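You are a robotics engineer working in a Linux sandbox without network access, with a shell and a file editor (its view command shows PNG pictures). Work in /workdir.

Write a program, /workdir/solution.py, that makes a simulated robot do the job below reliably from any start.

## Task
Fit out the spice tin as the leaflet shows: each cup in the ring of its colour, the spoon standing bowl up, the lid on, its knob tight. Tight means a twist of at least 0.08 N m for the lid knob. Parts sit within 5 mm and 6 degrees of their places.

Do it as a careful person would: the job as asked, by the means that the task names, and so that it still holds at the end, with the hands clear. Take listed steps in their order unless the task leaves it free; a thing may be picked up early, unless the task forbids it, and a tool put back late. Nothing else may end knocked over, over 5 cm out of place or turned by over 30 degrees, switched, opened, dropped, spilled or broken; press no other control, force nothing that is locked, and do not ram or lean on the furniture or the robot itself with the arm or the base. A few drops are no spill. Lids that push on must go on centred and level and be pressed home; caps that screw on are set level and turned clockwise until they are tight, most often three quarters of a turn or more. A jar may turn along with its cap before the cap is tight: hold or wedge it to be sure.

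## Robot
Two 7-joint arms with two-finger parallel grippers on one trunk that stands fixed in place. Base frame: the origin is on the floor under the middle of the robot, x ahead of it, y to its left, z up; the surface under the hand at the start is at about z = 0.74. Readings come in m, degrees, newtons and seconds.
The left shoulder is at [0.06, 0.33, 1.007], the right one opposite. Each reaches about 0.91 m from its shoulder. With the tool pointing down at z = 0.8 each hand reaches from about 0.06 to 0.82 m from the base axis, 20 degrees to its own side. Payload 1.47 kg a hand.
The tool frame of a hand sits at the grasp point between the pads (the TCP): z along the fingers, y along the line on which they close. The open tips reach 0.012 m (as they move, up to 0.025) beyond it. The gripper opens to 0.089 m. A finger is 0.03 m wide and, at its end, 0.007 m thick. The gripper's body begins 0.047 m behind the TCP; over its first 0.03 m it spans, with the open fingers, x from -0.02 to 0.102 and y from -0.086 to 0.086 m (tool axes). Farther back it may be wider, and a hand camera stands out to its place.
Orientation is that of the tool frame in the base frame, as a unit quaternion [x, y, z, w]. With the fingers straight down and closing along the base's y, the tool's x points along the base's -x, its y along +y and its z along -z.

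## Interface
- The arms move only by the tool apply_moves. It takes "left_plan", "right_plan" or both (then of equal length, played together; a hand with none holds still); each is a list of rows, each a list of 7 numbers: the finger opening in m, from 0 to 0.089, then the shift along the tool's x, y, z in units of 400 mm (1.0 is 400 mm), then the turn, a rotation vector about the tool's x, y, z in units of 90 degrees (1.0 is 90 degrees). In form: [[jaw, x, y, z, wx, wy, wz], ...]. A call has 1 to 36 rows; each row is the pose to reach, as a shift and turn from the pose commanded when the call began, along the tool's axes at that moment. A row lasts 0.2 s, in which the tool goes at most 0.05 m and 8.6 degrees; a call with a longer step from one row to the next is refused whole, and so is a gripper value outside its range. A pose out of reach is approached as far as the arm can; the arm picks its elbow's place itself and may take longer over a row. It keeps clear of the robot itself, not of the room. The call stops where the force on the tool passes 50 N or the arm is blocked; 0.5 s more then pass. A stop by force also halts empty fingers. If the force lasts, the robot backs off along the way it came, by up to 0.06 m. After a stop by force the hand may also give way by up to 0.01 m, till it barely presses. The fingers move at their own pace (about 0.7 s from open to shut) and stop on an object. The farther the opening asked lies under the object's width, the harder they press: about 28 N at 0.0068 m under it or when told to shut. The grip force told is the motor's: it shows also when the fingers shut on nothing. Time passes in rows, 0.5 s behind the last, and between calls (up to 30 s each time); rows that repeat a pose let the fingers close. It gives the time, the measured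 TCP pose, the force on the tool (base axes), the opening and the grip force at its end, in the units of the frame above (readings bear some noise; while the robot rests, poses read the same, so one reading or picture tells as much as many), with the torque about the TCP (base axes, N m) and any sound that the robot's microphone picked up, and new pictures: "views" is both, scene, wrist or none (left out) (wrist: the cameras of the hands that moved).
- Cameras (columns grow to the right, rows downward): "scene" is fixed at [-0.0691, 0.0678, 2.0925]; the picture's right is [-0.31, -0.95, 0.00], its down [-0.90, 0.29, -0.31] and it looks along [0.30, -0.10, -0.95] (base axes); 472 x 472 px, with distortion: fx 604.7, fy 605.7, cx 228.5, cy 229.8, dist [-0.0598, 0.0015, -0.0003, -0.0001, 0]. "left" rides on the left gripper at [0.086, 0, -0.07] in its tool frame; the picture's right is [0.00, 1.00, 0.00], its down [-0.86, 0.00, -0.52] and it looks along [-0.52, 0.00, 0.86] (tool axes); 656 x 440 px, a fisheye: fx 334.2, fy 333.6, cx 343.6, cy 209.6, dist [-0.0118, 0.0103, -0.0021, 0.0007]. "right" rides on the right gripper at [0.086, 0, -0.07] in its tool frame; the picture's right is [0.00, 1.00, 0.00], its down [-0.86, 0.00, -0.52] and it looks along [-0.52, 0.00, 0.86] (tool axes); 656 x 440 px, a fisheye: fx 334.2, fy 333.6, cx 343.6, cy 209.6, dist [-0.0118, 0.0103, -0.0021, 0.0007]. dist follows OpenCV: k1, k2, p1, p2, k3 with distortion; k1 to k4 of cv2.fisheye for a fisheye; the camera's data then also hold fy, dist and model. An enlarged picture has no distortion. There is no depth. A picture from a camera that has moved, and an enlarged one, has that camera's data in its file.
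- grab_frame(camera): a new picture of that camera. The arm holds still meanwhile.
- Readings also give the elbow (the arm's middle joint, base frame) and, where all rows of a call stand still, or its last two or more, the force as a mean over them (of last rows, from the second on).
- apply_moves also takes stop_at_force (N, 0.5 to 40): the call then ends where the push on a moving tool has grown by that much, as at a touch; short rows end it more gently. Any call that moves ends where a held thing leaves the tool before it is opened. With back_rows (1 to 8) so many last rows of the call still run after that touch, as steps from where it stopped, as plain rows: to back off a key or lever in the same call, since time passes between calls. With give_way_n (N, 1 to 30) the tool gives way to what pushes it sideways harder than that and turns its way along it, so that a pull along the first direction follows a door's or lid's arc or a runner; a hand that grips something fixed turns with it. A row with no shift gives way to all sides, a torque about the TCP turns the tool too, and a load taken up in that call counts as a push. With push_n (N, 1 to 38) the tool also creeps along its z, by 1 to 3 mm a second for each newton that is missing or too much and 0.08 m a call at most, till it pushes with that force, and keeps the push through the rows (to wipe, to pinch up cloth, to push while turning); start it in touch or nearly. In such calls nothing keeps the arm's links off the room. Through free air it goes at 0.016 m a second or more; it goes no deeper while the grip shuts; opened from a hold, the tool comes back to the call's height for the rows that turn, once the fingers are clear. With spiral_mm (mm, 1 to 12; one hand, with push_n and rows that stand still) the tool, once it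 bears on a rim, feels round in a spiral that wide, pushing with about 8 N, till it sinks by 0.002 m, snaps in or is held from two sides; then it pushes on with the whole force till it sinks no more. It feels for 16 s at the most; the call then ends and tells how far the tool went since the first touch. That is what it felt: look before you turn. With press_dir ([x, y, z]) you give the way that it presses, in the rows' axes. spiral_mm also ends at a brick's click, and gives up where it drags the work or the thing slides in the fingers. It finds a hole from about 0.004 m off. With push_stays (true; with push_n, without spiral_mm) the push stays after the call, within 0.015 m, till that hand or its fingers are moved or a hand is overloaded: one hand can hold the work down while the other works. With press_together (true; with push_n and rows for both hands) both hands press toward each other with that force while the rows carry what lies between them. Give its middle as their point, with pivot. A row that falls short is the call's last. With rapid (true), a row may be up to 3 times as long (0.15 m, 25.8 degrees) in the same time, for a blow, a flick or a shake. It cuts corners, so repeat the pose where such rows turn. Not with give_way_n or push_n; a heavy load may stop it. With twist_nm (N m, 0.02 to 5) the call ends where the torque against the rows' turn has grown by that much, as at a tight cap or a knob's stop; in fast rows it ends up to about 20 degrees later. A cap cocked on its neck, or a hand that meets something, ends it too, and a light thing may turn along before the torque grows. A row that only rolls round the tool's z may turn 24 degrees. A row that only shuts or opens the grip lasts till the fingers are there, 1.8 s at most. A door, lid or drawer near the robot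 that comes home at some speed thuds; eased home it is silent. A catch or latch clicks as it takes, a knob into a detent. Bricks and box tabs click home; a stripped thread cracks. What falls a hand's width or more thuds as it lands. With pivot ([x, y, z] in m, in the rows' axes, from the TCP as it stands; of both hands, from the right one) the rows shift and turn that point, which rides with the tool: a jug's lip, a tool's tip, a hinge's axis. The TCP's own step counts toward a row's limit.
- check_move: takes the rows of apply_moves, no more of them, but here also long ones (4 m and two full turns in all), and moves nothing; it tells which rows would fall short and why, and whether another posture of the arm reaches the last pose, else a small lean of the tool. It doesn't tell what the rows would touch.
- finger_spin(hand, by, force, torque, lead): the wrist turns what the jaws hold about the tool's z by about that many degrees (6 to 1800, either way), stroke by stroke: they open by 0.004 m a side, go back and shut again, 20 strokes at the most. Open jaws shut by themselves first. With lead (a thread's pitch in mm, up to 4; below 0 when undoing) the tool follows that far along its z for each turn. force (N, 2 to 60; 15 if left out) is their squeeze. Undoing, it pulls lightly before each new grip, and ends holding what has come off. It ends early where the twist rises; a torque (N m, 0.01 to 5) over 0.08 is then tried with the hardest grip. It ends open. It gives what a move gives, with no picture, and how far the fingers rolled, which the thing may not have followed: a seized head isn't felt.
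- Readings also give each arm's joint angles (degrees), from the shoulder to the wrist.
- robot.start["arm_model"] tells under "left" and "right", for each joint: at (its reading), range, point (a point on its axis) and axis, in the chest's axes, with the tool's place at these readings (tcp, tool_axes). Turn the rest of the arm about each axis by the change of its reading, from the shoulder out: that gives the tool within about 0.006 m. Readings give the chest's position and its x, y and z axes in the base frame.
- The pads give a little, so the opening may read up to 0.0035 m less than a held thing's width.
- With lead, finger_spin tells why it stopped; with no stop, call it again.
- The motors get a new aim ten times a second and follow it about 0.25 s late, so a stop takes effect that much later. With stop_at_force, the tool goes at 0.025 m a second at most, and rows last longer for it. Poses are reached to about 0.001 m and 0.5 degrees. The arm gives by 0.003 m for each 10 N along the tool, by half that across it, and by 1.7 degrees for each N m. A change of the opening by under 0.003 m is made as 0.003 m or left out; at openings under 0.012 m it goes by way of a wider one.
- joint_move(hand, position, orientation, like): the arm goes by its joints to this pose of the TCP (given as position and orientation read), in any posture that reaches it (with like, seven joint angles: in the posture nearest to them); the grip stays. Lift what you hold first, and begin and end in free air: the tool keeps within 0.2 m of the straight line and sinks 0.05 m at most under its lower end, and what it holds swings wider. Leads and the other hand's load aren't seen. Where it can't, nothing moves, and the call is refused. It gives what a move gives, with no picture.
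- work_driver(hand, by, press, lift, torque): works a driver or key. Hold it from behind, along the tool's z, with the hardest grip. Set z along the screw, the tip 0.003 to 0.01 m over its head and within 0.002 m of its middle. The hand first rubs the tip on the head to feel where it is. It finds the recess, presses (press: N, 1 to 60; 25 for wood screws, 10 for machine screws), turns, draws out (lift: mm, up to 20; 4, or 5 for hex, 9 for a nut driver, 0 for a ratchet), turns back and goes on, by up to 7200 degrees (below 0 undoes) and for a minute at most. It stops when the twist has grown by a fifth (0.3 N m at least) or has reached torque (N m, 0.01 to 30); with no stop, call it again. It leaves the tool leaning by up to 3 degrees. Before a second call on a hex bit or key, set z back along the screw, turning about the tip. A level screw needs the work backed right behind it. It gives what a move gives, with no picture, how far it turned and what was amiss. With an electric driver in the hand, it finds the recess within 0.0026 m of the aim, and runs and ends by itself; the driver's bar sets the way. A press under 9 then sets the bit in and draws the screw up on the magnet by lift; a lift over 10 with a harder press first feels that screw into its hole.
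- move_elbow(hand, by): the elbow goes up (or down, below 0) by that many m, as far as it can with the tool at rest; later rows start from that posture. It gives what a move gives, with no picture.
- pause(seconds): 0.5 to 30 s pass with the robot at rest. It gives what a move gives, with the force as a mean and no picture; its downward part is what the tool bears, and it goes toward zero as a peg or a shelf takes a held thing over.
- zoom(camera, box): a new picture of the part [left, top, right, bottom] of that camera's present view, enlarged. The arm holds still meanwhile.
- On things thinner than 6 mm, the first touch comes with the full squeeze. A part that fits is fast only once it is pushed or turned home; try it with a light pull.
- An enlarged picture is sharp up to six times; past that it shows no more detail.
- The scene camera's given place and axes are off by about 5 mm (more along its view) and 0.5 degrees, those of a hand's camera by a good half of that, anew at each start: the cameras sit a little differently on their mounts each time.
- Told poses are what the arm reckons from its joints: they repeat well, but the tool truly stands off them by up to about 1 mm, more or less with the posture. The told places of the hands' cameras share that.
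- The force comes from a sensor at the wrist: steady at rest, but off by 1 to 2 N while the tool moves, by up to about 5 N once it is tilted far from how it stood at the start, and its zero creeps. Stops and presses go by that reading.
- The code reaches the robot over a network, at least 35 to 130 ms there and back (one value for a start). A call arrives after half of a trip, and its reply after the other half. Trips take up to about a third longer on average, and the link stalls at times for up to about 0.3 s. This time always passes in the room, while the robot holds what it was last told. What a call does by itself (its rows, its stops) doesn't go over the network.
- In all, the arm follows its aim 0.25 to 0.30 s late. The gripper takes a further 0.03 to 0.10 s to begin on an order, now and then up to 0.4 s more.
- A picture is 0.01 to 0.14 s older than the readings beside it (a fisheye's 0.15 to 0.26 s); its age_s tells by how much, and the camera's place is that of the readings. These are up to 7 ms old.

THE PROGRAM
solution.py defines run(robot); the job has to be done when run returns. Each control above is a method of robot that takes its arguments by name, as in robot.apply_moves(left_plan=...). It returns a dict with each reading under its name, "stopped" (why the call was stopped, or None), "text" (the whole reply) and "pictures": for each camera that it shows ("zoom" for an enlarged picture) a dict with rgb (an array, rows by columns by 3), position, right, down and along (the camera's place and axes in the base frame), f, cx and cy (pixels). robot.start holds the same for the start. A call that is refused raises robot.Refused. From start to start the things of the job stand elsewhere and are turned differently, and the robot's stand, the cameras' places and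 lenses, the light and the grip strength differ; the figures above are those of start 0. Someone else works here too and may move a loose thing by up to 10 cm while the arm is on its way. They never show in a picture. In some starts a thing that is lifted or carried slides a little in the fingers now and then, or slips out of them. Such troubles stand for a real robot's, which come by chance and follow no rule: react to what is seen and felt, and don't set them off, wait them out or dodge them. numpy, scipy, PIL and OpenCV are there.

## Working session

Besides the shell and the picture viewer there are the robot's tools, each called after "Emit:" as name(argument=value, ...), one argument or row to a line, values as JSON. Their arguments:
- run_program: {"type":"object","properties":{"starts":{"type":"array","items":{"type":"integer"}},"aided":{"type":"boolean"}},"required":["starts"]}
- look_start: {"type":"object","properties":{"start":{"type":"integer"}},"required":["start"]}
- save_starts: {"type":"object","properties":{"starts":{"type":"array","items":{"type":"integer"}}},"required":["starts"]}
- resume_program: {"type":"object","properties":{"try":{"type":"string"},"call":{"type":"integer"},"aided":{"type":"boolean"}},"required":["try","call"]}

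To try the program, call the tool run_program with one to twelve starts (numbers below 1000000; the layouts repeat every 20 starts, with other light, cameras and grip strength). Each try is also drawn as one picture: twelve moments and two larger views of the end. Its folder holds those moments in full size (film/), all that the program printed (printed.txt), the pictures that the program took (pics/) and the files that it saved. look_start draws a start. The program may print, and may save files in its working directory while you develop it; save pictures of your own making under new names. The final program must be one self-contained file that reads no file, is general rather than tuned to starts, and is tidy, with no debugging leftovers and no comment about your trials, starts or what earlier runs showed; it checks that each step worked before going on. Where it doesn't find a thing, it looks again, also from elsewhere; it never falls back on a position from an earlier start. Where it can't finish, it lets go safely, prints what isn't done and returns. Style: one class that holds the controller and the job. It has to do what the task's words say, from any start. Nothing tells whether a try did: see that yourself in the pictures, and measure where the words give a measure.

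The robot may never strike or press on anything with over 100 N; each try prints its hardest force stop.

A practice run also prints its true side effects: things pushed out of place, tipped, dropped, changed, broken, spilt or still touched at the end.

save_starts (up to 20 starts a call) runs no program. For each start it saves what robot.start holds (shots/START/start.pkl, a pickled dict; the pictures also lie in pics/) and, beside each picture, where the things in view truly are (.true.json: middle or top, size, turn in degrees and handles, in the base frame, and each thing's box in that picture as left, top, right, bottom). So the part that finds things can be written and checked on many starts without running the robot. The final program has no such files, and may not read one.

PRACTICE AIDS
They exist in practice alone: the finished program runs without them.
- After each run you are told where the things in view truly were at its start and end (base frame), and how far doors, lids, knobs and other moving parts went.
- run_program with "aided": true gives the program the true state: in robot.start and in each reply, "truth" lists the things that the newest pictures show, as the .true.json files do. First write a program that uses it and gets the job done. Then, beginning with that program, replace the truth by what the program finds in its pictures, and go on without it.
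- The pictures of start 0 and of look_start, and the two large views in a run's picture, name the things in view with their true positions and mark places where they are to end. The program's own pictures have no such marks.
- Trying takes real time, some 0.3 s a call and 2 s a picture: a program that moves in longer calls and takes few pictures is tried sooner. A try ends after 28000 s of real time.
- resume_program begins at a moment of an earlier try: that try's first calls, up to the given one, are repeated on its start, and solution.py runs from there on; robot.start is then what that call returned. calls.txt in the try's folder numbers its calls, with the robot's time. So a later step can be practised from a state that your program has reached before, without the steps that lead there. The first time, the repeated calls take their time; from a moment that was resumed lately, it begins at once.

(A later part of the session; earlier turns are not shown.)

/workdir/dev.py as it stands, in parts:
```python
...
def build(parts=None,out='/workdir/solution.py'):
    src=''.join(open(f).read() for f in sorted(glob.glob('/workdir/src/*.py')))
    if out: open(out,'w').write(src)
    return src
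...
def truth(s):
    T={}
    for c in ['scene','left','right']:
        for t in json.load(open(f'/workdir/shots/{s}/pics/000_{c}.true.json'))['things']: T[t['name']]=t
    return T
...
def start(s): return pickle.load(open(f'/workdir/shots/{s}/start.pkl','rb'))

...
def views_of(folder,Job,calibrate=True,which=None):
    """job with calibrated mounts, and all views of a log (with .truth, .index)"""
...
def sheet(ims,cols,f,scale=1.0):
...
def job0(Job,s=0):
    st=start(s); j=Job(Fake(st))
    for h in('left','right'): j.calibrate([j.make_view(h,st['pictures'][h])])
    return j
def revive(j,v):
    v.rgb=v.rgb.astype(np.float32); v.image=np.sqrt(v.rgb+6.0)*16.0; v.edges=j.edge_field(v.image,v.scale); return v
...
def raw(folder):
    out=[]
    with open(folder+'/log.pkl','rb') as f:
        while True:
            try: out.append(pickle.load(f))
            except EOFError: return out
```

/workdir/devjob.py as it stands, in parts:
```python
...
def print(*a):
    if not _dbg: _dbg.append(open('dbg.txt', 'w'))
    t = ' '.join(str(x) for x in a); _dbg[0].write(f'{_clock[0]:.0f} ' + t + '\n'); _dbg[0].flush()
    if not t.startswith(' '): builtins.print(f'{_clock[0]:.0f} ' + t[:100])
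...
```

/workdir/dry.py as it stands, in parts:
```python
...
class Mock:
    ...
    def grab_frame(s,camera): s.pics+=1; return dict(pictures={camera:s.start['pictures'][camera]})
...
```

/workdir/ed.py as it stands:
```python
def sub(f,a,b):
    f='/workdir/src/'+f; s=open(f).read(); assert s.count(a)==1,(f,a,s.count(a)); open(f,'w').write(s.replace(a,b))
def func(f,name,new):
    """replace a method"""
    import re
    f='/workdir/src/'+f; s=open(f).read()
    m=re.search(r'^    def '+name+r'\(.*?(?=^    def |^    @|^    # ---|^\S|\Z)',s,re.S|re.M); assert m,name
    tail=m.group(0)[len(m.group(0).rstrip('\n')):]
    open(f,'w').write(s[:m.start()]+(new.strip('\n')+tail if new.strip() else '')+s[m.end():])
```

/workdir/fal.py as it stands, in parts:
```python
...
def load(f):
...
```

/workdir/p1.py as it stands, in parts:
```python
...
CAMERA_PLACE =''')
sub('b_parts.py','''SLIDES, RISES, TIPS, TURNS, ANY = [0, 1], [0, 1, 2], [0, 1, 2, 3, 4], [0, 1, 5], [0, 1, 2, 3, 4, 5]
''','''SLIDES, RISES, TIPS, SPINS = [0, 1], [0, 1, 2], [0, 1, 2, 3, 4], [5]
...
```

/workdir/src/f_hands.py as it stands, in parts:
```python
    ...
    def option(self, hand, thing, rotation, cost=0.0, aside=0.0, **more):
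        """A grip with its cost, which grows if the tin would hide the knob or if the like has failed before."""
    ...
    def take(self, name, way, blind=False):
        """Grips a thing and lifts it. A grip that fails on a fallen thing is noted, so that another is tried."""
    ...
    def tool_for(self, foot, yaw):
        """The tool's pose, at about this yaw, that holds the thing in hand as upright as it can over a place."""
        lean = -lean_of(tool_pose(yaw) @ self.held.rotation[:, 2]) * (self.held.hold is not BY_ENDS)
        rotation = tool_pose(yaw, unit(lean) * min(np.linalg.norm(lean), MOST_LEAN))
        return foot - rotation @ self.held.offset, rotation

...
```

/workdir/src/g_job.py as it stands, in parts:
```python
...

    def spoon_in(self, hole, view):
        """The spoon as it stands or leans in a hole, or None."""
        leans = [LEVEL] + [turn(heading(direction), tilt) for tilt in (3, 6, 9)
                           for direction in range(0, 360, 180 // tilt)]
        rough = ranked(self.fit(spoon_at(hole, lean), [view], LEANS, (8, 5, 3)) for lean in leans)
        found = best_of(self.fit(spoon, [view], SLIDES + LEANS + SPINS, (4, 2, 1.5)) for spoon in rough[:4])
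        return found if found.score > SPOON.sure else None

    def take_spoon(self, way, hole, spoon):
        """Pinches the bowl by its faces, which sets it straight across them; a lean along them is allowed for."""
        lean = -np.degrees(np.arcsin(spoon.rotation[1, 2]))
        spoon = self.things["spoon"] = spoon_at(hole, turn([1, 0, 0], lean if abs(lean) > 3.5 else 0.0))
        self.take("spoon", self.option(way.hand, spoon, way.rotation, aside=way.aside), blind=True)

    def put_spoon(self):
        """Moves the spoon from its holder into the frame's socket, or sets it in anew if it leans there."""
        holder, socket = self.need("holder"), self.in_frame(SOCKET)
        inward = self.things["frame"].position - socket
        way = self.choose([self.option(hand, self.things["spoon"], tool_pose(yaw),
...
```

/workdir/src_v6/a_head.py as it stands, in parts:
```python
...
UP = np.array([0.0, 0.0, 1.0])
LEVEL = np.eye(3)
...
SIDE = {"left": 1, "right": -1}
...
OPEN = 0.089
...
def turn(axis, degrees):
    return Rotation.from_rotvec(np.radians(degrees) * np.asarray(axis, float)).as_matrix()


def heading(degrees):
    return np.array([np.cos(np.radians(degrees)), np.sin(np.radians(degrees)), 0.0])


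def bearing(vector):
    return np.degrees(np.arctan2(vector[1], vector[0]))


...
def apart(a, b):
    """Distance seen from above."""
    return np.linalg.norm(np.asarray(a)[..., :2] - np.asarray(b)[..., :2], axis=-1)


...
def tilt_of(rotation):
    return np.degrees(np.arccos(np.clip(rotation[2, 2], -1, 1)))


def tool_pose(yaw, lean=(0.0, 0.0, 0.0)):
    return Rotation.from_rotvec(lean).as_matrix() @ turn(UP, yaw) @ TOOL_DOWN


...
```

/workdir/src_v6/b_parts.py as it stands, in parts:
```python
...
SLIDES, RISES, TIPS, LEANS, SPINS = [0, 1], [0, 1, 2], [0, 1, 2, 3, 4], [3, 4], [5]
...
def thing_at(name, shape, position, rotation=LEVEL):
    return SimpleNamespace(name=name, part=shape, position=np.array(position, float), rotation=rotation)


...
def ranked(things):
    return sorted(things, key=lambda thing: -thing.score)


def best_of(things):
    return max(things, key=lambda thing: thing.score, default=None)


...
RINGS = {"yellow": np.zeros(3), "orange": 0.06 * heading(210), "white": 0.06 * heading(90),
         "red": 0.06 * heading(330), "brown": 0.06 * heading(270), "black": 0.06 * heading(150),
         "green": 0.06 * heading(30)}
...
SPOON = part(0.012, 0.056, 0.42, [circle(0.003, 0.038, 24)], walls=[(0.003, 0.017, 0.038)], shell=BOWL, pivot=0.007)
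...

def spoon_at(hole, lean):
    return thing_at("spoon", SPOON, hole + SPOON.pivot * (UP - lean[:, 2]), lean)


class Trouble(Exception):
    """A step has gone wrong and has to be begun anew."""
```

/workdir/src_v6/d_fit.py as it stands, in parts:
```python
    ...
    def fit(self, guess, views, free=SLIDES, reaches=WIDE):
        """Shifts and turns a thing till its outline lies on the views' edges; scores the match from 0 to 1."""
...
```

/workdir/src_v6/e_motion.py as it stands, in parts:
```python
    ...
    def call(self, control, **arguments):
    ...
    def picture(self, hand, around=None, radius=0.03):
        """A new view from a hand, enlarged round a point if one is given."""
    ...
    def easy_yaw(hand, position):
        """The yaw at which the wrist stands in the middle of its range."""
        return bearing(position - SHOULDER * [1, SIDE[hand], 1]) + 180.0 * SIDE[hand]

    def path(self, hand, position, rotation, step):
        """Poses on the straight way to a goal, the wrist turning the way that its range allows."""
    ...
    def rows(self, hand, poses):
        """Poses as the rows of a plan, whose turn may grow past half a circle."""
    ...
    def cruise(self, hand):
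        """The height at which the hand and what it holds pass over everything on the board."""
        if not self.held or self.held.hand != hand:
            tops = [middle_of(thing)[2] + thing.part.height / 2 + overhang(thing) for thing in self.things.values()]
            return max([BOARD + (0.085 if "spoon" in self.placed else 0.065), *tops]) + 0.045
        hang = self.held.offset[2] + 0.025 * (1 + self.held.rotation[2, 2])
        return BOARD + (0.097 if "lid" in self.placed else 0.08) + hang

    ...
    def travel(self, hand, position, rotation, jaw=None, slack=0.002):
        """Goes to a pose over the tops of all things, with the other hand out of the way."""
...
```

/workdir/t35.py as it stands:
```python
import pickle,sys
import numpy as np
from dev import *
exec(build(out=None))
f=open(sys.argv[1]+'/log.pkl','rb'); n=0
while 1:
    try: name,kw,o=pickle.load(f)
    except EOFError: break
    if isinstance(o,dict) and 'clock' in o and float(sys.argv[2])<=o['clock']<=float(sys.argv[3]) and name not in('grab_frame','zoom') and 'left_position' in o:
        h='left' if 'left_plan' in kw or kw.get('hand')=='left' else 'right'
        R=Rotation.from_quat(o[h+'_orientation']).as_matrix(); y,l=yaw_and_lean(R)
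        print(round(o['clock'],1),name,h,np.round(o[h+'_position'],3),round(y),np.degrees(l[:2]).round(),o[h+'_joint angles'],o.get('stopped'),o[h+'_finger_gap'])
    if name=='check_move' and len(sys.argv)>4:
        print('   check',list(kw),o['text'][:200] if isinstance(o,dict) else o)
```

View /workdir/runs/050_start431/film.png

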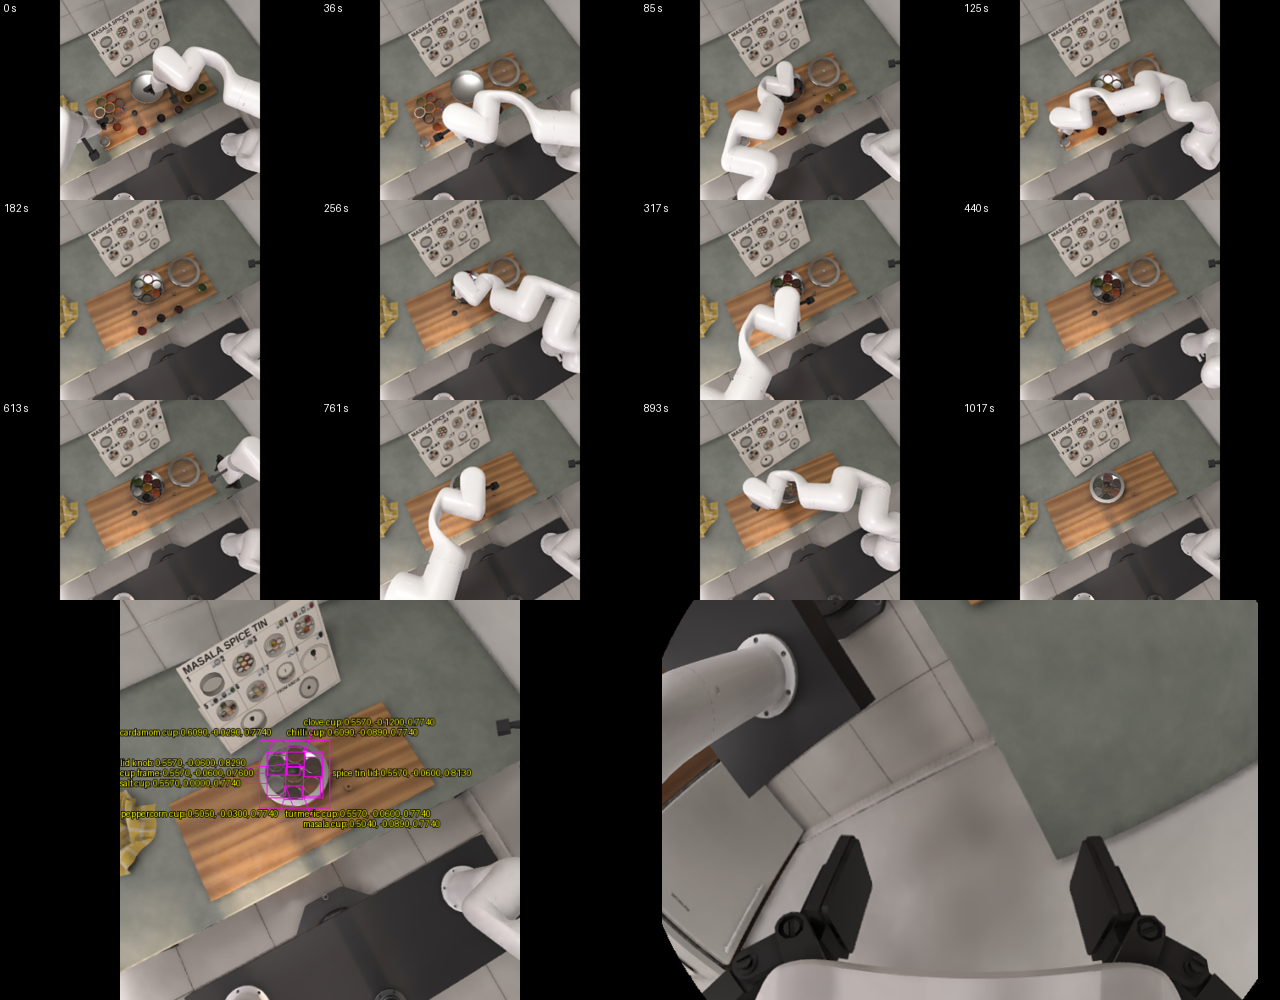

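```bash
cd /workdir && rm -rf src_v7 && cp -r src src_v7; cat t44.py; cat hook_drop2.py; cat rs.sh; cat mk.py; cat src/c_vision.py | sed -n 1,60p
```

```text
import pickle,numpy as np,sys,time
from multiprocessing import Pool
from dev import *
exec(build(out=None))
j=job0(SpiceTinJob)
V=pickle.load(open('spoons2.pkl','rb'))
def one(v):
    revive(j,v); t0=time.time()
    leans=[LEVEL]+[turn(heading(d),tilt) for tilt,step in ((3,60),(6,30),(9,20)) for d in range(0,360,step)]
    F=[j.fit(spoon_at(v.hole,l),[v],LEANS,(8,5,3)) for l in leans]
    G=[j.fit(t,[v],SLIDES+LEANS+SPINS,(4,2,1.5)) for t in ranked(F)[:4]]
    a,b=best_of(F),best_of(G); T=v.truth.get('spice spoon')
    return f"{v.run} {v.index} {v.kind} hs {v.hs:.2f} | {a.score:.2f} {tilt_of(a.rotation):4.1f} | {b.score:.2f} {tilt_of(b.rotation):4.1f} sl {apart(b.position+0.007*b.rotation[:,2],v.hole)*1000:.1f} | up {F[0].score:.2f} {tilt_of(F[0].rotation):4.1f} | {T and (T['tilt'],round(float(apart(T['centre'],v.hole))*1000))} {time.time()-t0:.1f}"
with Pool(2) as p:
    for l in p.map(one,V): print(l)

import random
class Dev(Dev):
    dropped = ()
    WHAT = @WHAT
    def bring(s, foot, yaw, aim, play=0.0):
        name, hand = s.held.name, s.held.hand
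        if name in s.WHAT and name not in s.dropped and not play:
            random.seed(name + str(s.robot.start['left_position']) + str(s.robot.start['pictures']['left']['f']))
            s.dropped += (name,)
            position, rotation = s.tool_for(foot, yaw)
            poses = s.path(hand, np.array([*position[:2], s.cruise(hand)]), rotation, 0.035)[:20]
            rows = s.rows(hand, poses + poses[-1:] * 2)
            k = random.randrange(len(poses) // 5, len(poses) * 4 // 5)
            rows = rows[:k + 3]
            for r in rows[k:]: r[0] = GRIPS[name].opening
            s.jaw[hand] = GRIPS[name].opening; s.held = None
            s.call('apply_moves', **{hand + '_plan': rows})
            s.park(hand); o = s.robot.grab_frame(camera='scene')
            t = next((t for t in o.get('truth', []) if {'lid': 'tin lid'}.get(name, name) in t['name']), None)
            print('DROP', name, k, len(poses), t and (t['centre'], t['tilt'], round(float(apart(t['centre'], s.things['tin'].position)), 3)))
            raise Trouble('test drop')
        return super().bring(foot, yaw, aim, play)
    def attempt(s, name, step):
        if name in RINGS or name == 'spoon':
            s.skipped = getattr(s, 'skipped', []) + [name]; s.placed = [n for n in s.placed if n not in RINGS]
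            return True
        s.placed = [n for n in s.placed if n not in RINGS]
        return name != @STOP and super().attempt(name, step)
HOOK=hook_stop.py python3 mk.py $1 $2 && sed -i "s/^ATTEMPTS = 8/ATTEMPTS = ${3:-4}/" solution.py
"""dev build: logging proxy, prints go to dbg.txt, only troubles are printed. mk.py [n placed, for resume] [x,y] ; env HOOK=file adds test hooks"""
import sys,os
from dev import build
n=int(sys.argv[1]) if len(sys.argv)>1 else 0
src=build(out=None)+open('/workdir/logger.py').read()+open('/workdir/devjob.py').read()+(open(os.environ['HOOK']).read() if os.environ.get('HOOK') else '')+'''
def run(robot):
    log = _Log(robot)
    if robot.start.get('clock', 1) > 0:
        log.start = dict(log.pause(seconds=0.5), pictures={h: log.grab_frame(camera=h)['pictures'][h] for h in SIDE})
    job = Dev(log)
    if robot.start.get('clock', 1) > 0:
        exec(%r)
    job.run()
''' % (open('/workdir/seed.py').read().replace('@N',str(n)).replace('@TIN',sys.argv[2] if len(sys.argv)>2 else '0,0'))
open('/workdir/solution.py','w').write(src)

class SpiceTinJob:
    """Sees with the two hand cameras, moves the two arms and does the job."""

    def __init__(self, robot):
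        self.robot = robot
        self.state = dict(robot.start)
        self.jaw = {hand: OPEN for hand in SIDE}
        self.mount = {hand: (CAMERA_PLACE, CAMERA_AXES) for hand in SIDE}
        self.calibrated = set()
        self.things, self.board, self.held = {}, None, None
        self.placed, self.righted, self.blocked = [], [], []
        self.surveys, self.screwed = 0, 0.0

    # ------------------------------------------------------------------ pictures

    def pose(self, hand):
        return (np.array(self.state[hand + "_position"]),
                Rotation.from_quat(self.state[hand + "_orientation"]).as_matrix())

    def gap(self, hand):
        return self.state[hand + "_finger_gap"]

    def make_view(self, hand, picture):
        """A picture with its lens, its edges and the place of the hand that took it."""
        image = np.sqrt(picture["rgb"].astype(np.float32) + 6.0) * 16.0
        view = SimpleNamespace(
            hand=hand, rgb=picture["rgb"].astype(np.float32), image=image, gap=self.gap(hand), tool=self.pose(hand),
            focal=np.array([picture["f"], picture.get("fy", picture["f"])]),
            centre=np.array([picture["cx"], picture["cy"]]), dist=picture.get("dist"),
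            fisheye=picture.get("model") == "fisheye")
        view.scale = max(1.0, 0.6 * picture["f"] / self.robot.start["pictures"][hand]["f"]) ** 0.5
        view.edges = self.edge_field(image, view.scale)
        self.place_camera(view)
        return view

    def place_camera(self, view):
        """Puts the view's camera on its mount and blanks out the gripper."""
        place, axes = self.mount[view.hand]
        position, rotation = view.tool
        view.position, view.axes = position + rotation @ place, rotation @ axes
        view.clear = np.full(view.rgb.shape[:2], 255, np.uint8)
        inner, tip = view.gap / 2, tip_reach(view.gap)
        blocks = [[(x, side * y, tip + z) for x in (-half, half) for y, z in profile]
                  for side in (-1, 1) for half, profile in (
                      (0.0165, [(inner - 0.001, 0.0), (inner + 0.008, 0.0), (inner + 0.008, -0.04),
                                (inner - 0.001, -0.04)]),
                      (0.009, [(inner, -0.007), (inner + 0.0155, -0.007), (inner + 0.0155, -0.04), (inner, -0.04)]),
                      (0.018, [(inner, -0.036), (inner + 0.018, -0.036), (inner + 0.05, -0.055), (0.09, -0.085),
                               (0.02, -0.085)]))]
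        blocks.append([(x, y, z) for x in (-0.024, 0.024) for y in np.linspace(-0.06, 0.06, 7)
                       for z in (-0.044, -0.07)])
        for block in blocks:
            corners = self.project(view, position + np.array(block) @ rotation.T).clip(-3000, 3000)
            cv2.fillConvexPoly(view.clear, cv2.convexHull(corners.astype(np.int32)), 0)
        view.clear[cv2.blur(view.rgb.max(axis=2), (5, 5)) < 1.5] = 0
        view.clear = cv2.erode(view.clear, np.ones((5, 5)), borderValue=0)

    @staticmethod
    def edge_field(image, scale=1.0):
```

```bash
cd /workdir && cat > t52.py <<'EOF'
"""zoom views of the spoon in run 431"""
from dev import *
exec(build(out=None))
run='runs/050_start431'; L=raw(run)
first=[i for i,(n,k,o) in enumerate(L) if n=='grab_frame'][:10]
z=[i for i,(n,k,o) in enumerate(L) if n=='zoom']
j,views=views_of(run,SpiceTinJob,which=lambda i:i in z or i in first)
V=[v for v in views if v.index in z]
pickle.dump(V,open('z431.pkl','wb'))
ims=[]
for v in V:
    T=v.truth.get('spice spoon'); print(v.index,T and (T['centre'],T['tilt'],T['yaw']),v.rgb.shape)
    ims.append(cv2.resize(v.rgb*1.3,(400,400)))
sheet(ims[:8],4,'v.png',0.8)
EOF
python3 t52.py; python3 t35.py runs/050_start431 493 500 | cut -c1-200; grep -n "" runs/050_start431/calls.txt | awk -F'[ :]+' 'NR>200 && NR<232' | cut -c1-120
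```

```text
178 ([0.461, -0.185, 0.777], 0, -90.0) (656, 656, 3)
181 ([0.461, -0.185, 0.777], 0, -90.0) (656, 656, 3)
215 ([0.461, -0.185, 0.777], 0, -104.0) (656, 656, 3)
218 ([0.461, -0.185, 0.777], 0, -104.0) (656, 656, 3)
245 ([0.461, -0.185, 0.777], 0, -104.0) (656, 656, 3)
248 ([0.461, -0.185, 0.777], 0, -104.0) (656, 656, 3)
263 ([0.519, -0.128, 0.78], 5, -91.0) (656, 656, 3)
290 ([0.519, -0.128, 0.78], 5, -91.0) (656, 656, 3)
293 ([0.519, -0.128, 0.78], 5, -91.0) (656, 656, 3)
323 ([0.519, -0.128, 0.78], 5, -91.0) (656, 656, 3)
326 ([0.519, -0.128, 0.78], 5, -91.0) (656, 656, 3)
358 ([0.519, -0.128, 0.78], 5, -91.0) (656, 656, 3)
361 ([0.519, -0.128, 0.78], 5, -91.0) (656, 656, 3)
495.7 apply_moves right [ 0.52 -0.12  0.86] -90 [0. 0.] [59.7, 18.0, -37.6, 117.3, 14.6, 49.5, -76.0] None 0.0251
496.9 apply_moves right [ 0.52 -0.12  0.85] -90 [-0. -0.] [59.9, 18.2, -37.4, 118.3, 14.6, 47.9, -75.7] None 0.0251
498.6 apply_moves right [ 0.52 -0.12  0.84] -90 [-0. -0.] [58.8, 20.0, -36.1, 118.9, 16.1, 45.8, -76.7] stopped in row 5 (right hand): the force on the tool changed by as much as was asked; the comman
499.4 apply_moves right [ 0.52 -0.12  0.86] -90 [-0. -0.] [59.5, 17.3, -36.9, 118.1, 13.6, 48.6, -75.0] None 0.0251
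201:201 322.2 s grab_frame
202:202 324.3 s apply_moves
203:203 327.1 s apply_moves
204:204 327.2 s grab_frame
205:205 330.1 s apply_moves
206:206 330.2 s grab_frame
207:207 332.7 s apply_moves
208:208 332.8 s grab_frame
209:209 335.6 s apply_moves
210:210 335.6 s grab_frame
211:211 338.2 s apply_moves
212:212 338.2 s grab_frame
213:213 351.5 s check_move
214:214 354.3 s apply_moves
215:215 354.4 s zoom
216:216 354.6 s grab_frame
217:217 356.5 s apply_moves
218:218 356.6 s zoom
219:219 359.3 s apply_moves
220:220 361.9 s apply_moves
221:221 365.0 s apply_moves
222:222 365.0 s grab_frame
223:223 368.0 s apply_moves
224:224 368.1 s grab_frame
225:225 370.6 s apply_moves
226:226 370.6 s grab_frame
227:227 373.4 s apply_moves
228:228 373.4 s grab_frame
229:229 376.0 s apply_moves
230:230 376.1 s grab_frame
231:231 378.6 s apply_moves
```

View /workdir/v.png

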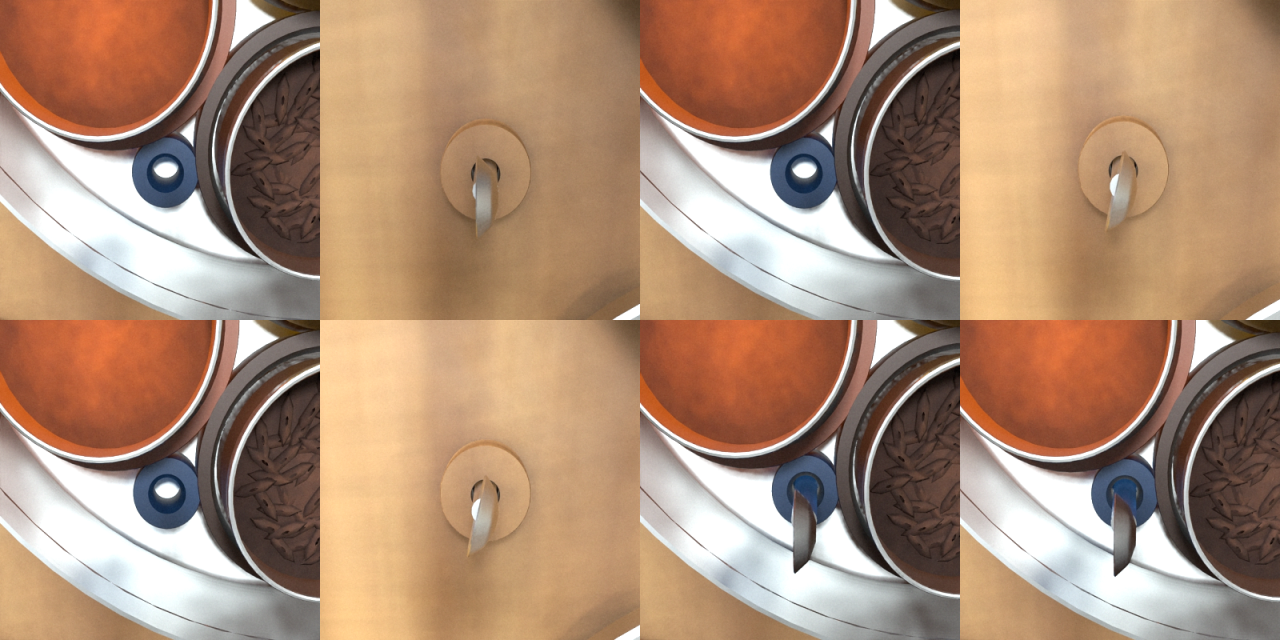

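```bash
cd /workdir && cat > t53.py <<'EOF'
"""where things were when they slipped: rise and side way since the pinch"""
from dev import *
import os
n_l=0
for run in sorted(sum([glob.glob(f'runs/{r}_*') for r in sys.argv[1:]],[])):
    if not os.path.exists(run+'/log.pkl'): continue
    g={}
    for n,k,o in raw(run):
        if not isinstance(o,dict) or n!='apply_moves': continue
        h='left' if 'left_plan' in k else 'right'; p=np.array(o[h+'_position']); gap=o[h+'_finger_gap']; rows=k[h+'_plan']
        still=not np.any(np.array(rows)[:,1:])
        if still and o[h+'_gripper_force']>10 and gap>0.002 and h not in g: g[h]=(o['clock'],p,gap,rows[0][0]); n_l+=1
        elif h in g and rows[0][0]!=g[h][3]: del g[h]
        elif h in g and (gap<g[h][2]-0.002 or 'left the tool' in str(o['stopped'])):
            t,q,w,_=g.pop(h); print(run[5:],f'w {w*1e3:.0f} dt {o["clock"]-t:.1f} rise {(p-q)[2]*1e3:.0f} side {np.hypot(*(p-q)[:2])*1e3:.0f}')
print(n_l)
EOF
python3 t53.py 017 019 024 044 049 050
```

```text
017_start203 w 49 dt 2.5 rise 81 side 1
017_start208 w 48 dt 1.4 rise 25 side 1
017_start208 w 48 dt 2.5 rise 75 side 1
017_start208 w 48 dt 2.8 rise 75 side 1
019_start222 w 76 dt 10.7 rise 41 side 71
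024_start240 w 48 dt 4.3 rise 79 side 128
024_start246 w 50 dt 1.7 rise 25 side 1
044_start251 w 50 dt 1.3 rise 25 side 1
044_start251 w 50 dt 2.6 rise 81 side 0
044_start253 w 50 dt 2.7 rise 80 side 1
044_start254 w 50 dt 2.6 rise 81 side 1
044_start254 w 50 dt 4.0 rise 79 side 109
044_start254 w 32 dt 2.8 rise 83 side 1
044_start256 w 50 dt 2.5 rise 80 side 0
049_start414 w 50 dt 2.5 rise 81 side 0
049_start415 w 49 dt 3.9 rise 80 side 81
049_start417 w 77 dt 5.0 rise 79 side 239
049_start419 w 4 dt 1.4 rise 25 side 0
049_start423 w 49 dt 2.7 rise 80 side 0
050_start426 w 50 dt 2.4 rise 80 side 1
050_start427 w 50 dt 1.4 rise 25 side 0
050_start431 w 4 dt 2.5 rise 81 side 1
050_start431 w 32 dt 3.3 rise 97 side 0
050_start431 w 31 dt 9.8 rise 97 side 153
050_start432 w 49 dt 1.6 rise 25 side 1
050_start433 w 50 dt 2.3 rise 79 side 1
050_start434 w 49 dt 2.7 rise 80 side 1
1243
```

```bash
cd /workdir && cat > t54.py <<'EOF'
import pickle,numpy as np,sys,time
from dev import *
exec(build(out=None))
j=job0(SpiceTinJob)
V=pickle.load(open('spoons2.pkl','rb'))
Z=pickle.load(open('z431.pkl','rb'))
for i,v in enumerate(Z):
    hold=v.index in (181,218,248,293,326,361)
    v.run='431'; v.kind='holder' if hold else 'socket'; v.hole=np.array([.4613,-.1855,.749] if hold else [.5186,-.1263,.752])
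print(len(V),len(Z))
def one(v):
    revive(j,v); t0=time.time()
    leans=[LEVEL]+[turn(heading(d),tilt) for tilt,step in ((3,60),(6,30),(9,20)) for d in range(0,360,step)]
    F=[j.fit(spoon_at(v.hole,l),[v],LEANS,(8,5,3)) for l in leans]
    a=best_of(j.fit(t,[v],SLIDES+LEANS+SPINS,(4,2,1.5)) for t in ranked(F)[:4])
    F2=[j.fit(spoon_at(v.hole,turn(UP,s)),[v],LEANS,(8,5,3)) for s in range(10,360,10)]
    b=best_of(j.fit(t,[v],SLIDES+LEANS+SPINS,(4,2,1.5)) for t in ranked(F2)[:4])
    T=v.truth.get('spice spoon'); sh=lambda a:f"{a.score:.2f} {tilt_of(a.rotation):4.1f} {bearing(a.rotation[:,0]):4.0f}"
    there=T and apart(T['centre'],v.hole)<0.01
    v.image=v.edges=v.rgb=None
    return f"{v.run} {v.index} {v.kind} | {sh(a)} | {sh(b)} | {(T['tilt'],T['yaw']+90) if there else T and '-'} {time.time()-t0:.1f}"
for v in Z+V: print(one(v))
EOF
python3 t54.py > t54.txt; head -14 t54.txt; python3 - <<'EOF'
import numpy as np
A=[];B=[]
for l in open('/workdir/t54.txt').readlines()[14:]:
    p=l.split('|'); a=list(map(float,p[1].split())); b=list(map(float,p[2].split()))
    (A if a[0]>.42 else B).append(a+b)
    if a[0]>.42 and b[0]>a[0]+.02 and abs(b[2])>8 or a[0]<=.42 and b[0]>.36: print(l,end='')
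A=np.array(A);B=np.array(B);print(len(A),len(B),A[:,0].min(),B[:,0].max(),B[:,3].max())
EOF
```

```text
124 13
431 178 socket | 0.17  8.3   -3 | 0.23  4.3 -130 | - 0.4
431 181 holder | 0.58  0.3   -0 | 0.32  1.4  -12 | (0, 0.0) 0.4
431 215 socket | 0.16  9.6   -3 | 0.24  1.4 -100 | - 0.4
431 218 holder | 0.36  4.5   -1 | 0.60  1.7  -14 | (0, -14.0) 0.4
431 245 socket | 0.18 10.0    1 | 0.21  2.0  -71 | - 0.4
431 248 holder | 0.37  5.0   -3 | 0.60  0.9  -14 | (0, -14.0) 0.4
431 263 socket | 0.72  5.5   -0 | 0.53  0.8    9 | (5, -1.0) 0.4
431 290 socket | 0.73  5.0   -0 | 0.44  1.8   10 | (5, -1.0) 0.4
431 293 holder | 0.30 11.9   -2 | 0.28  3.3 -100 | - 0.4
431 323 socket | 0.73  5.1   -1 | 0.49  1.0   10 | (5, -1.0) 0.4
431 326 holder | 0.24 10.1    0 | 0.32  1.7  -99 | - 0.4
431 358 socket | 0.72  4.3   -0 | 0.44  0.8   10 | (5, -1.0) 0.4
431 361 holder | 0.21 10.3    2 | 0.32  1.3  -98 | - 0.4
80 44 0.48 0.37 0.35
```

```bash
cd /workdir && python3 - <<'EOF'
from ed import *
func('g_job.py','spoon_in','''
    def spoon_in(self, hole, view):
        """The spoon as it stands in a hole, leaning or turned, or None."""
        postures = [turn(UP, spin) for spin in range(0, 360, 10)]
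        postures += [turn(heading(side), tilt) for tilt in (3, 6, 9) for side in range(0, 360, 180 // tilt)]
        rough = ranked(self.fit(spoon_at(hole, posture), [view], LEANS, (8, 5, 3)) for posture in postures)
        found = best_of(self.fit(spoon, [view], SLIDES + LEANS + SPINS, (4, 2, 1.5)) for spoon in rough[:6])
        return found if found.score > SPOON.sure else None
''')
func('g_job.py','take_spoon','''
    def take_spoon(self, way, hole, spoon):
        """Pinches the bowl by its faces, which sets it straight across them. A lean along them is allowed for,
        with the fingers farther from the tin's rim."""
        spin = turn(UP, bearing(spoon.rotation[:, 0]))
        lean = -np.degrees(np.arcsin(spoon.rotation[:, 2] @ spin[:, 1]))
        lean, aside = (lean, 1.5 * way.aside) if abs(lean) > 3.5 else (0.0, way.aside)
        spoon = self.things["spoon"] = spoon_at(hole, spin @ turn([1, 0, 0], lean))
        self.take("spoon", self.option(way.hand, spoon, spin @ way.rotation, aside=aside), blind=True)
''')
sub('b_parts.py','''def spoon_at(hole, lean):
    return thing_at("spoon", SPOON, hole + SPOON.pivot * (UP - lean[:, 2]), lean)''','''def spoon_at(hole, posture):
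    return thing_at("spoon", SPOON, hole + SPOON.pivot * (UP - posture[:, 2]), posture)''')
EOF
cat > hook_spoon.py <<'EOF'

import random
class Dev(Dev):
    dropped = ()
    def bring(s, foot, yaw, aim, play=0.0):
        name, hand = s.held.name, s.held.hand
        if name == 'spoon' and not s.dropped:
            random.seed(name + str(s.robot.start['left_position']) + str(s.robot.start['pictures']['left']['f']))
            s.dropped += (name,)
            position, rotation = s.tool_for(foot, yaw)
            poses = s.path(hand, np.array([*position[:2], s.cruise(hand)]), rotation, 0.035)[:20]
            rows = s.rows(hand, poses + poses[-1:] * 2)
            k = random.randrange(0, 3)
            f = random.uniform(0.1, 0.45)
            rows = [[0.0] + [f * x for x in rows[-1][1:]]] * 3 + [[0.02] + [f * x for x in rows[-1][1:]]] * 3
            rows = rows[:1 + k] + rows[3:]
            s.jaw[hand] = 0.02; s.held = None
            s.call('apply_moves', **{hand + '_plan': rows})
            o = s.call('pause', seconds=2); o = s.robot.grab_frame(camera=hand)
            t = next((t for t in o.get('truth', []) if name in t['name']), None)
            print('DROP', name, k, round(f, 2), t and (t['centre'], t['tilt'], t['yaw'], (np.array(t['centre']) - s.things['holder'].position).round(3)))
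            raise Trouble('test drop')
        return super().bring(foot, yaw, aim, play)
    def attempt(s, name, step):
        if name in RINGS:
            s.placed = [n for n in s.placed if n not in RINGS]
            return True
        s.placed = [n for n in s.placed if n not in RINGS]
        return name != 'lid' and super().attempt(name, step)
EOF
cat hook_spoon.py > h.py; cat >> h.py <<'EOF'
    def put_spoon(s):
        if not s.dropped: return super().put_spoon()
        place = s.things['holder'].position
        hand = "left" if place[1] > 0 else "right"
        for yaw in s.easy_yaw(hand, place) + SIDE[hand] * np.array([-120, 0, 120]):
            s.travel(hand, place + 0.19 * UP, tool_pose(yaw), OPEN, 0.02)
            s.picture(hand); s.picture(hand, place, 0.1)
EOF
HOOK=h.py python3 mk.py
```

```text
(no output)
```

Emit:
run_program(
  starts=[440,441,442,443,444,445],
  aided=true,
)

```text
start 440: the program ran to its end; ended at 169 s after 93 calls; force stops 0; side effects: none; picture: runs/051_start440/film.png
truly, at the start (base frame, m): cup frame middle [0.456, 0.18, 0.757], turned -90.0 degrees; turmeric cup middle [0.253, -0.25, 0.771], turned 149.0 degrees; chilli cup middle [0.301, 0.078, 0.771], turned -93.0 degrees; cardamom cup middle [0.285, -0.39, 0.771], turned 126.0 degrees; salt cup middle [0.261, 0.246, 0.771], turned 64.0 degrees; peppercorn cup middle [0.277, -0.045, 0.771], turned -178.0 degrees; masala cup middle [0.282, 0.16, 0.771], turned 97.0 degrees; clove cup middle [0.276, -0.154, 0.771], turned 74.0 degrees; spice spoon middle [0.361, -0.185, 0.777], turned -90.0 degrees; spice tin lid middle [0.449, -0.317, 0.763], turned -176.0 degrees; lid knob middle [0.361, 0.068, 0.763], turned -90.0 degrees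; spice tin middle [0.456, -0.06, 0.78], turned -90.0 degrees; spice board middle [0.406, -0.06, 0.751], turned -90.0 degrees; yellow napkin middle [0.576, 0.465, 0.756], its own corners [[0.617, 0.5, 0.741], [0.66, 0.397, 0.75], [0.583, 0.336, 0.741], [0.444, 0.572, 0.741]], 34% lying open; spice tin leaflet middle [0.73, -0.104, 0.873], turned -99.0 degrees
truly, at the end (base frame, m): cup frame middle [0.456, -0.06, 0.76], turned -90.0 degrees; turmeric cup middle [0.253, -0.25, 0.771], turned 149.0 degrees; chilli cup middle [0.301, 0.078, 0.771], turned -93.0 degrees; cardamom cup middle [0.285, -0.39, 0.771], turned 125.0 degrees; salt cup middle [0.261, 0.246, 0.771], turned 64.0 degrees; peppercorn cup middle [0.277, -0.045, 0.771], turned -178.0 degrees; masala cup middle [0.282, 0.16, 0.771], turned 97.0 degrees; clove cup middle [0.276, -0.154, 0.771], turned 74.0 degrees; spice spoon middle [0.381, -0.162, 0.777], turned -90.0 degrees; spice tin lid middle [0.449, -0.317, 0.763], turned -176.0 degrees; lid knob middle [0.361, 0.068, 0.763], turned -90.0 degrees; yellow napkin middle [0.576, 0.465, 0.756], its own corners [[0.617, 0.5, 0.741], [0.66, 0.397, 0.75], [0.583, 0.336, 0.741], [0.444, 0.572, 0.741]], 34% lying open
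106 DROP spoon 2 0.35 ([0.381, -0.162, 0.777], 0, -90.0, array([0.02 , 0.023, 0.028]))
106 Step 'spoon': test drop.
169 Not done: yellow, orange, white, red, brown, black, green, lid, knob

start 441: the program ran to its end; ended at 165 s after 92 calls; force stops 0; side effects: none; picture: runs/051_start441/film.png
truly, at the start (base frame, m): cup frame middle [0.556, 0.08, 0.757], turned -90.0 degrees; turmeric cup middle [0.341, -0.323, 0.769], turned 20.0 degrees; chilli cup middle [0.357, -0.069, 0.771], turned -161.0 degrees; cardamom cup middle [0.364, -0.414, 0.771], turned -7.0 degrees; salt cup middle [0.357, 0.168, 0.771], turned -87.0 degrees; peppercorn cup middle [0.394, -0.16, 0.771], turned -90.0 degrees; masala cup middle [0.387, 0.01, 0.771], turned -166.0 degrees; clove cup middle [0.394, -0.248, 0.771], turned -90.0 degrees; spice spoon middle [0.461, -0.285, 0.777], turned -90.0 degrees; spice tin lid middle [0.556, -0.405, 0.763], turned -90.0 degrees; lid knob middle [0.461, -0.032, 0.763], turned -90.0 degrees; spice board middle [0.506, -0.16, 0.751], turned -90.0 degrees; spice tin middle [0.556, -0.16, 0.78], turned -90.0 degrees
truly, at the end (base frame, m): cup frame middle [0.556, -0.16, 0.76], turned -90.0 degrees; turmeric cup middle [0.341, -0.323, 0.769], turned 20.0 degrees; chilli cup middle [0.357, -0.069, 0.771], turned -161.0 degrees; cardamom cup middle [0.364, -0.414, 0.771], turned -7.0 degrees; salt cup middle [0.357, 0.168, 0.771], turned -87.0 degrees; peppercorn cup middle [0.394, -0.16, 0.771], turned -90.0 degrees; masala cup middle [0.387, 0.01, 0.771], turned -166.0 degrees; clove cup middle [0.394, -0.248, 0.771], turned -90.0 degrees; spice spoon middle [0.478, -0.265, 0.777], turned -91.0 degrees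; spice tin lid middle [0.556, -0.405, 0.763], turned -90.0 degrees; lid knob middle [0.461, -0.032, 0.763], turned -90.0 degrees
99 DROP spoon 1 0.31 ([0.478, -0.265, 0.777], 0, -91.0, array([0.018, 0.021, 0.028]))
99 Step 'spoon': test drop.
165 Not done: yellow, orange, white, red, brown, black, green, lid, knob

start 442: the program ran to its end; ended at 161 s after 92 calls; force stops 0; side effects: none; picture: runs/051_start442/film.png
truly, at the start (base frame, m): cup frame middle [0.556, 0.08, 0.757], turned -90.0 degrees; turmeric cup middle [0.377, -0.354, 0.771], turned -4.0 degrees; chilli cup middle [0.394, -0.072, 0.771], turned -90.0 degrees; cardamom cup middle [0.36, -0.471, 0.771], turned 165.0 degrees; salt cup middle [0.424, 0.057, 0.771], turned 48.0 degrees; peppercorn cup middle [0.37, -0.162, 0.771], turned -113.0 degrees; masala cup middle [0.34, 0.014, 0.768], turned -89.0 degrees; clove cup middle [0.394, -0.248, 0.771], turned -90.0 degrees; spice spoon middle [0.461, -0.285, 0.777], turned -90.0 degrees; spice tin lid middle [0.556, -0.405, 0.763], turned -90.0 degrees; lid knob middle [0.461, -0.032, 0.763], turned -90.0 degrees; spice board middle [0.506, -0.16, 0.751], turned -90.0 degrees; spice tin middle [0.556, -0.16, 0.78], turned -90.0 degrees; yellow napkin middle [0.676, 0.365, 0.756], its own corners [[0.716, 0.4, 0.741], [0.76, 0.297, 0.75], [0.682, 0.236, 0.741], [0.543, 0.473, 0.741]], 34% lying open
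truly, at the end (base frame, m): cup frame middle [0.556, -0.16, 0.76], turned -90.0 degrees; turmeric cup middle [0.377, -0.354, 0.771], turned -4.0 degrees; chilli cup middle [0.394, -0.072, 0.771], turned -90.0 degrees; cardamom cup middle [0.36, -0.471, 0.771], turned 165.0 degrees; salt cup middle [0.424, 0.057, 0.771], turned 48.0 degrees; peppercorn cup middle [0.37, -0.162, 0.771], turned -113.0 degrees; masala cup middle [0.34, 0.014, 0.768], turned -89.0 degrees; clove cup middle [0.394, -0.248, 0.771], turned -90.0 degrees; spice spoon middle [0.479, -0.27, 0.777], turned -91.0 degrees; spice tin lid middle [0.556, -0.405, 0.763], turned -90.0 degrees; lid knob middle [0.461, -0.032, 0.763], turned -90.0 degrees
97 DROP spoon 1 0.29 ([0.479, -0.27, 0.777], 0, -91.0, array([0.017, 0.015, 0.028]))
97 Step 'spoon': test drop.
161 Not done: yellow, orange, white, red, brown, black, green, lid, knob

start 443: the program ran to its end; ended at 174 s after 93 calls; force stops 0; side effects: none; picture: runs/051_start443/film.png
truly, at the start (base frame, m): cup frame middle [0.465, 0.164, 0.757], turned -112.0 degrees; turmeric cup middle [0.276, -0.286, 0.771], turned 1.0 degrees; chilli cup middle [0.259, -0.02, 0.771], turned 36.0 degrees; cardamom cup middle [0.294, -0.374, 0.771], turned -90.0 degrees; salt cup middle [0.253, 0.176, 0.771], turned -59.0 degrees; peppercorn cup middle [0.253, -0.108, 0.771], turned 89.0 degrees; masala cup middle [0.242, 0.084, 0.769], turned 73.0 degrees; clove cup middle [0.294, -0.198, 0.771], turned -90.0 degrees; spice spoon middle [0.361, -0.235, 0.777], turned -90.0 degrees; spice tin lid middle [0.456, -0.355, 0.763], turned -90.0 degrees; lid knob middle [0.361, 0.018, 0.763], turned -90.0 degrees;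 spice tin middle [0.456, -0.11, 0.78], turned -90.0 degrees; spice board middle [0.406, -0.11, 0.751], turned -90.0 degrees; spice tin leaflet middle [0.754, -0.146, 0.873], turned -70.0 degrees; yellow napkin middle [0.576, 0.415, 0.756], its own corners [[0.616, 0.45, 0.741], [0.66, 0.347, 0.75], [0.582, 0.286, 0.741], [0.443, 0.523, 0.741]], 34% lying open
truly, at the end (base frame, m): cup frame middle [0.456, -0.109, 0.76], turned -91.0 degrees; turmeric cup middle [0.276, -0.286, 0.771], turned 1.0 degrees; chilli cup middle [0.259, -0.02, 0.771], turned 36.0 degrees; cardamom cup middle [0.294, -0.374, 0.771], turned -90.0 degrees; salt cup middle [0.253, 0.176, 0.771], turned -59.0 degrees; peppercorn cup middle [0.253, -0.108, 0.771], turned 89.0 degrees; masala cup middle [0.242, 0.084, 0.769], turned 73.0 degrees; clove cup middle [0.294, -0.198, 0.771], turned -90.0 degrees; spice spoon middle [0.378, -0.201, 0.754], turned -15.0 degrees; spice tin lid middle [0.456, -0.355, 0.763], turned -90.0 degrees; lid knob middle [0.361, 0.018, 0.763], turned -90.0 degrees; yellow napkin middle [0.576, 0.415, 0.756], its own corners [[0.616, 0.45, 0.741], [0.66, 0.347, 0.75], [0.582, 0.286, 0.741], [0.443, 0.523, 0.741]], 34% lying open
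108 DROP spoon 2 0.14 ([0.378, -0.201, 0.754], 84, -15.0, array([0.017, 0.034, 0.005]))
108 Step 'spoon': test drop.
174 Not done: yellow, orange, white, red, brown, black, green, lid, knob

start 444: the program ran to its end; ended at 168 s after 91 calls; force stops 0; side effects: none; picture: runs/051_start444/film.png
truly, at the start (base frame, m): cup frame middle [0.456, 0.23, 0.757], turned -90.0 degrees; turmeric cup middle [0.257, -0.191, 0.771], turned -124.0 degrees; chilli cup middle [0.294, 0.078, 0.771], turned -90.0 degrees; cardamom cup middle [0.256, -0.293, 0.771], turned -146.0 degrees; salt cup middle [0.242, 0.327, 0.769], turned -56.0 degrees; peppercorn cup middle [0.294, -0.01, 0.771], turned -90.0 degrees; masala cup middle [0.273, 0.163, 0.771], turned 57.0 degrees; clove cup middle [0.294, -0.098, 0.771], turned -90.0 degrees; spice spoon middle [0.361, -0.135, 0.777], turned -90.0 degrees; spice tin lid middle [0.456, -0.255, 0.763], turned -90.0 degrees; lid knob middle [0.361, 0.118, 0.763], turned -90.0 degrees; spice tin middle [0.456, -0.01, 0.78], turned -90.0 degrees; spice board middle [0.406, -0.01, 0.751], turned -90.0 degrees; spice tin leaflet middle [0.755, -0.03, 0.873], turned -87.0 degrees
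truly, at the end (base frame, m): cup frame middle [0.456, -0.011, 0.76], turned -90.0 degrees; turmeric cup middle [0.257, -0.191, 0.771], turned -124.0 degrees; chilli cup middle [0.294, 0.078, 0.771], turned -90.0 degrees; cardamom cup middle [0.256, -0.293, 0.771], turned -146.0 degrees; salt cup middle [0.242, 0.327, 0.769], turned -56.0 degrees; peppercorn cup middle [0.294, -0.01, 0.771], turned -90.0 degrees; masala cup middle [0.273, 0.163, 0.771], turned 57.0 degrees; clove cup middle [0.294, -0.098, 0.771], turned -90.0 degrees; spice spoon middle [0.419, -0.118, 0.752], turned 82.0 degrees; spice tin lid middle [0.456, -0.255, 0.763], turned -90.0 degrees; lid knob middle [0.361, 0.118, 0.763], turned -90.0 degrees; yellow napkin middle [0.576, 0.515, 0.756], its own corners [[0.617, 0.55, 0.741], [0.66, 0.447, 0.75], [0.583, 0.386, 0.741], [0.444, 0.622, 0.741]], 34% lying open
104 DROP spoon 0 0.39 ([0.419, -0.118, 0.752], 90, 82.0, array([0.058, 0.016, 0.003]))
104 Step 'spoon': test drop.
168 Not done: yellow, orange, white, red, brown, black, green, lid, knob

start 445: the program ran to its end; ended at 157 s after 90 calls; force stops 0; side effects: none; picture: runs/051_start445/film.png
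truly, at the start (base frame, m): cup frame middle [0.456, 0.08, 0.757], turned -90.0 degrees; turmeric cup middle [0.277, -0.41, 0.771], turned 151.0 degrees; chilli cup middle [0.241, -0.042, 0.769], turned 22.0 degrees; cardamom cup middle [0.313, -0.508, 0.771], turned -103.0 degrees; salt cup middle [0.303, 0.189, 0.771], turned -28.0 degrees; peppercorn cup middle [0.294, -0.16, 0.771], turned -90.0 degrees; masala cup middle [0.292, 0.072, 0.771], turned 71.0 degrees; clove cup middle [0.272, -0.321, 0.771], turned -63.0 degrees; spice spoon middle [0.361, -0.285, 0.777], turned -90.0 degrees; spice tin lid middle [0.456, -0.405, 0.763], turned -90.0 degrees; lid knob middle [0.317, -0.021, 0.763], turned 0.0 degrees; spice tin middle [0.456, -0.16, 0.78], turned -90.0 degrees; spice board middle [0.406, -0.16, 0.751], turned -90.0 degrees; spice tin leaflet middle [0.693, -0.181, 0.873], turned -85.0 degrees; yellow napkin middle [0.576, 0.365, 0.756], its own corners [[0.616, 0.4, 0.741], [0.66, 0.297, 0.75], [0.582, 0.236, 0.741], [0.443, 0.473, 0.741]], 34% lying open
truly, at the end (base frame, m): cup frame middle [0.456, -0.16, 0.76], turned -90.0 degrees; turmeric cup middle [0.277, -0.41, 0.771], turned 151.0 degrees; chilli cup middle [0.241, -0.042, 0.769], turned 22.0 degrees; cardamom cup middle [0.313, -0.508, 0.771], turned -103.0 degrees; salt cup middle [0.303, 0.189, 0.771], turned -28.0 degrees; peppercorn cup middle [0.294, -0.16, 0.771], turned -90.0 degrees; masala cup middle [0.292, 0.072, 0.771], turned 71.0 degrees; clove cup middle [0.272, -0.321, 0.771], turned -63.0 degrees; spice spoon middle [0.41, -0.268, 0.752], turned -89.0 degrees; spice tin lid middle [0.456, -0.405, 0.763], turned -90.0 degrees; yellow napkin middle [0.576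, 0.365, 0.756], its own corners [[0.616, 0.4, 0.741], [0.66, 0.297, 0.75], [0.582, 0.236, 0.741], [0.443, 0.473, 0.741]], 34% lying open
96 DROP spoon 0 0.29 ([0.41, -0.268, 0.752], 90, -89.0, array([0.049, 0.017, 0.003]))
96 Step 'spoon': test drop.
157 Not done: yellow, orange, white, red, brown, black, green, lid, knob
```

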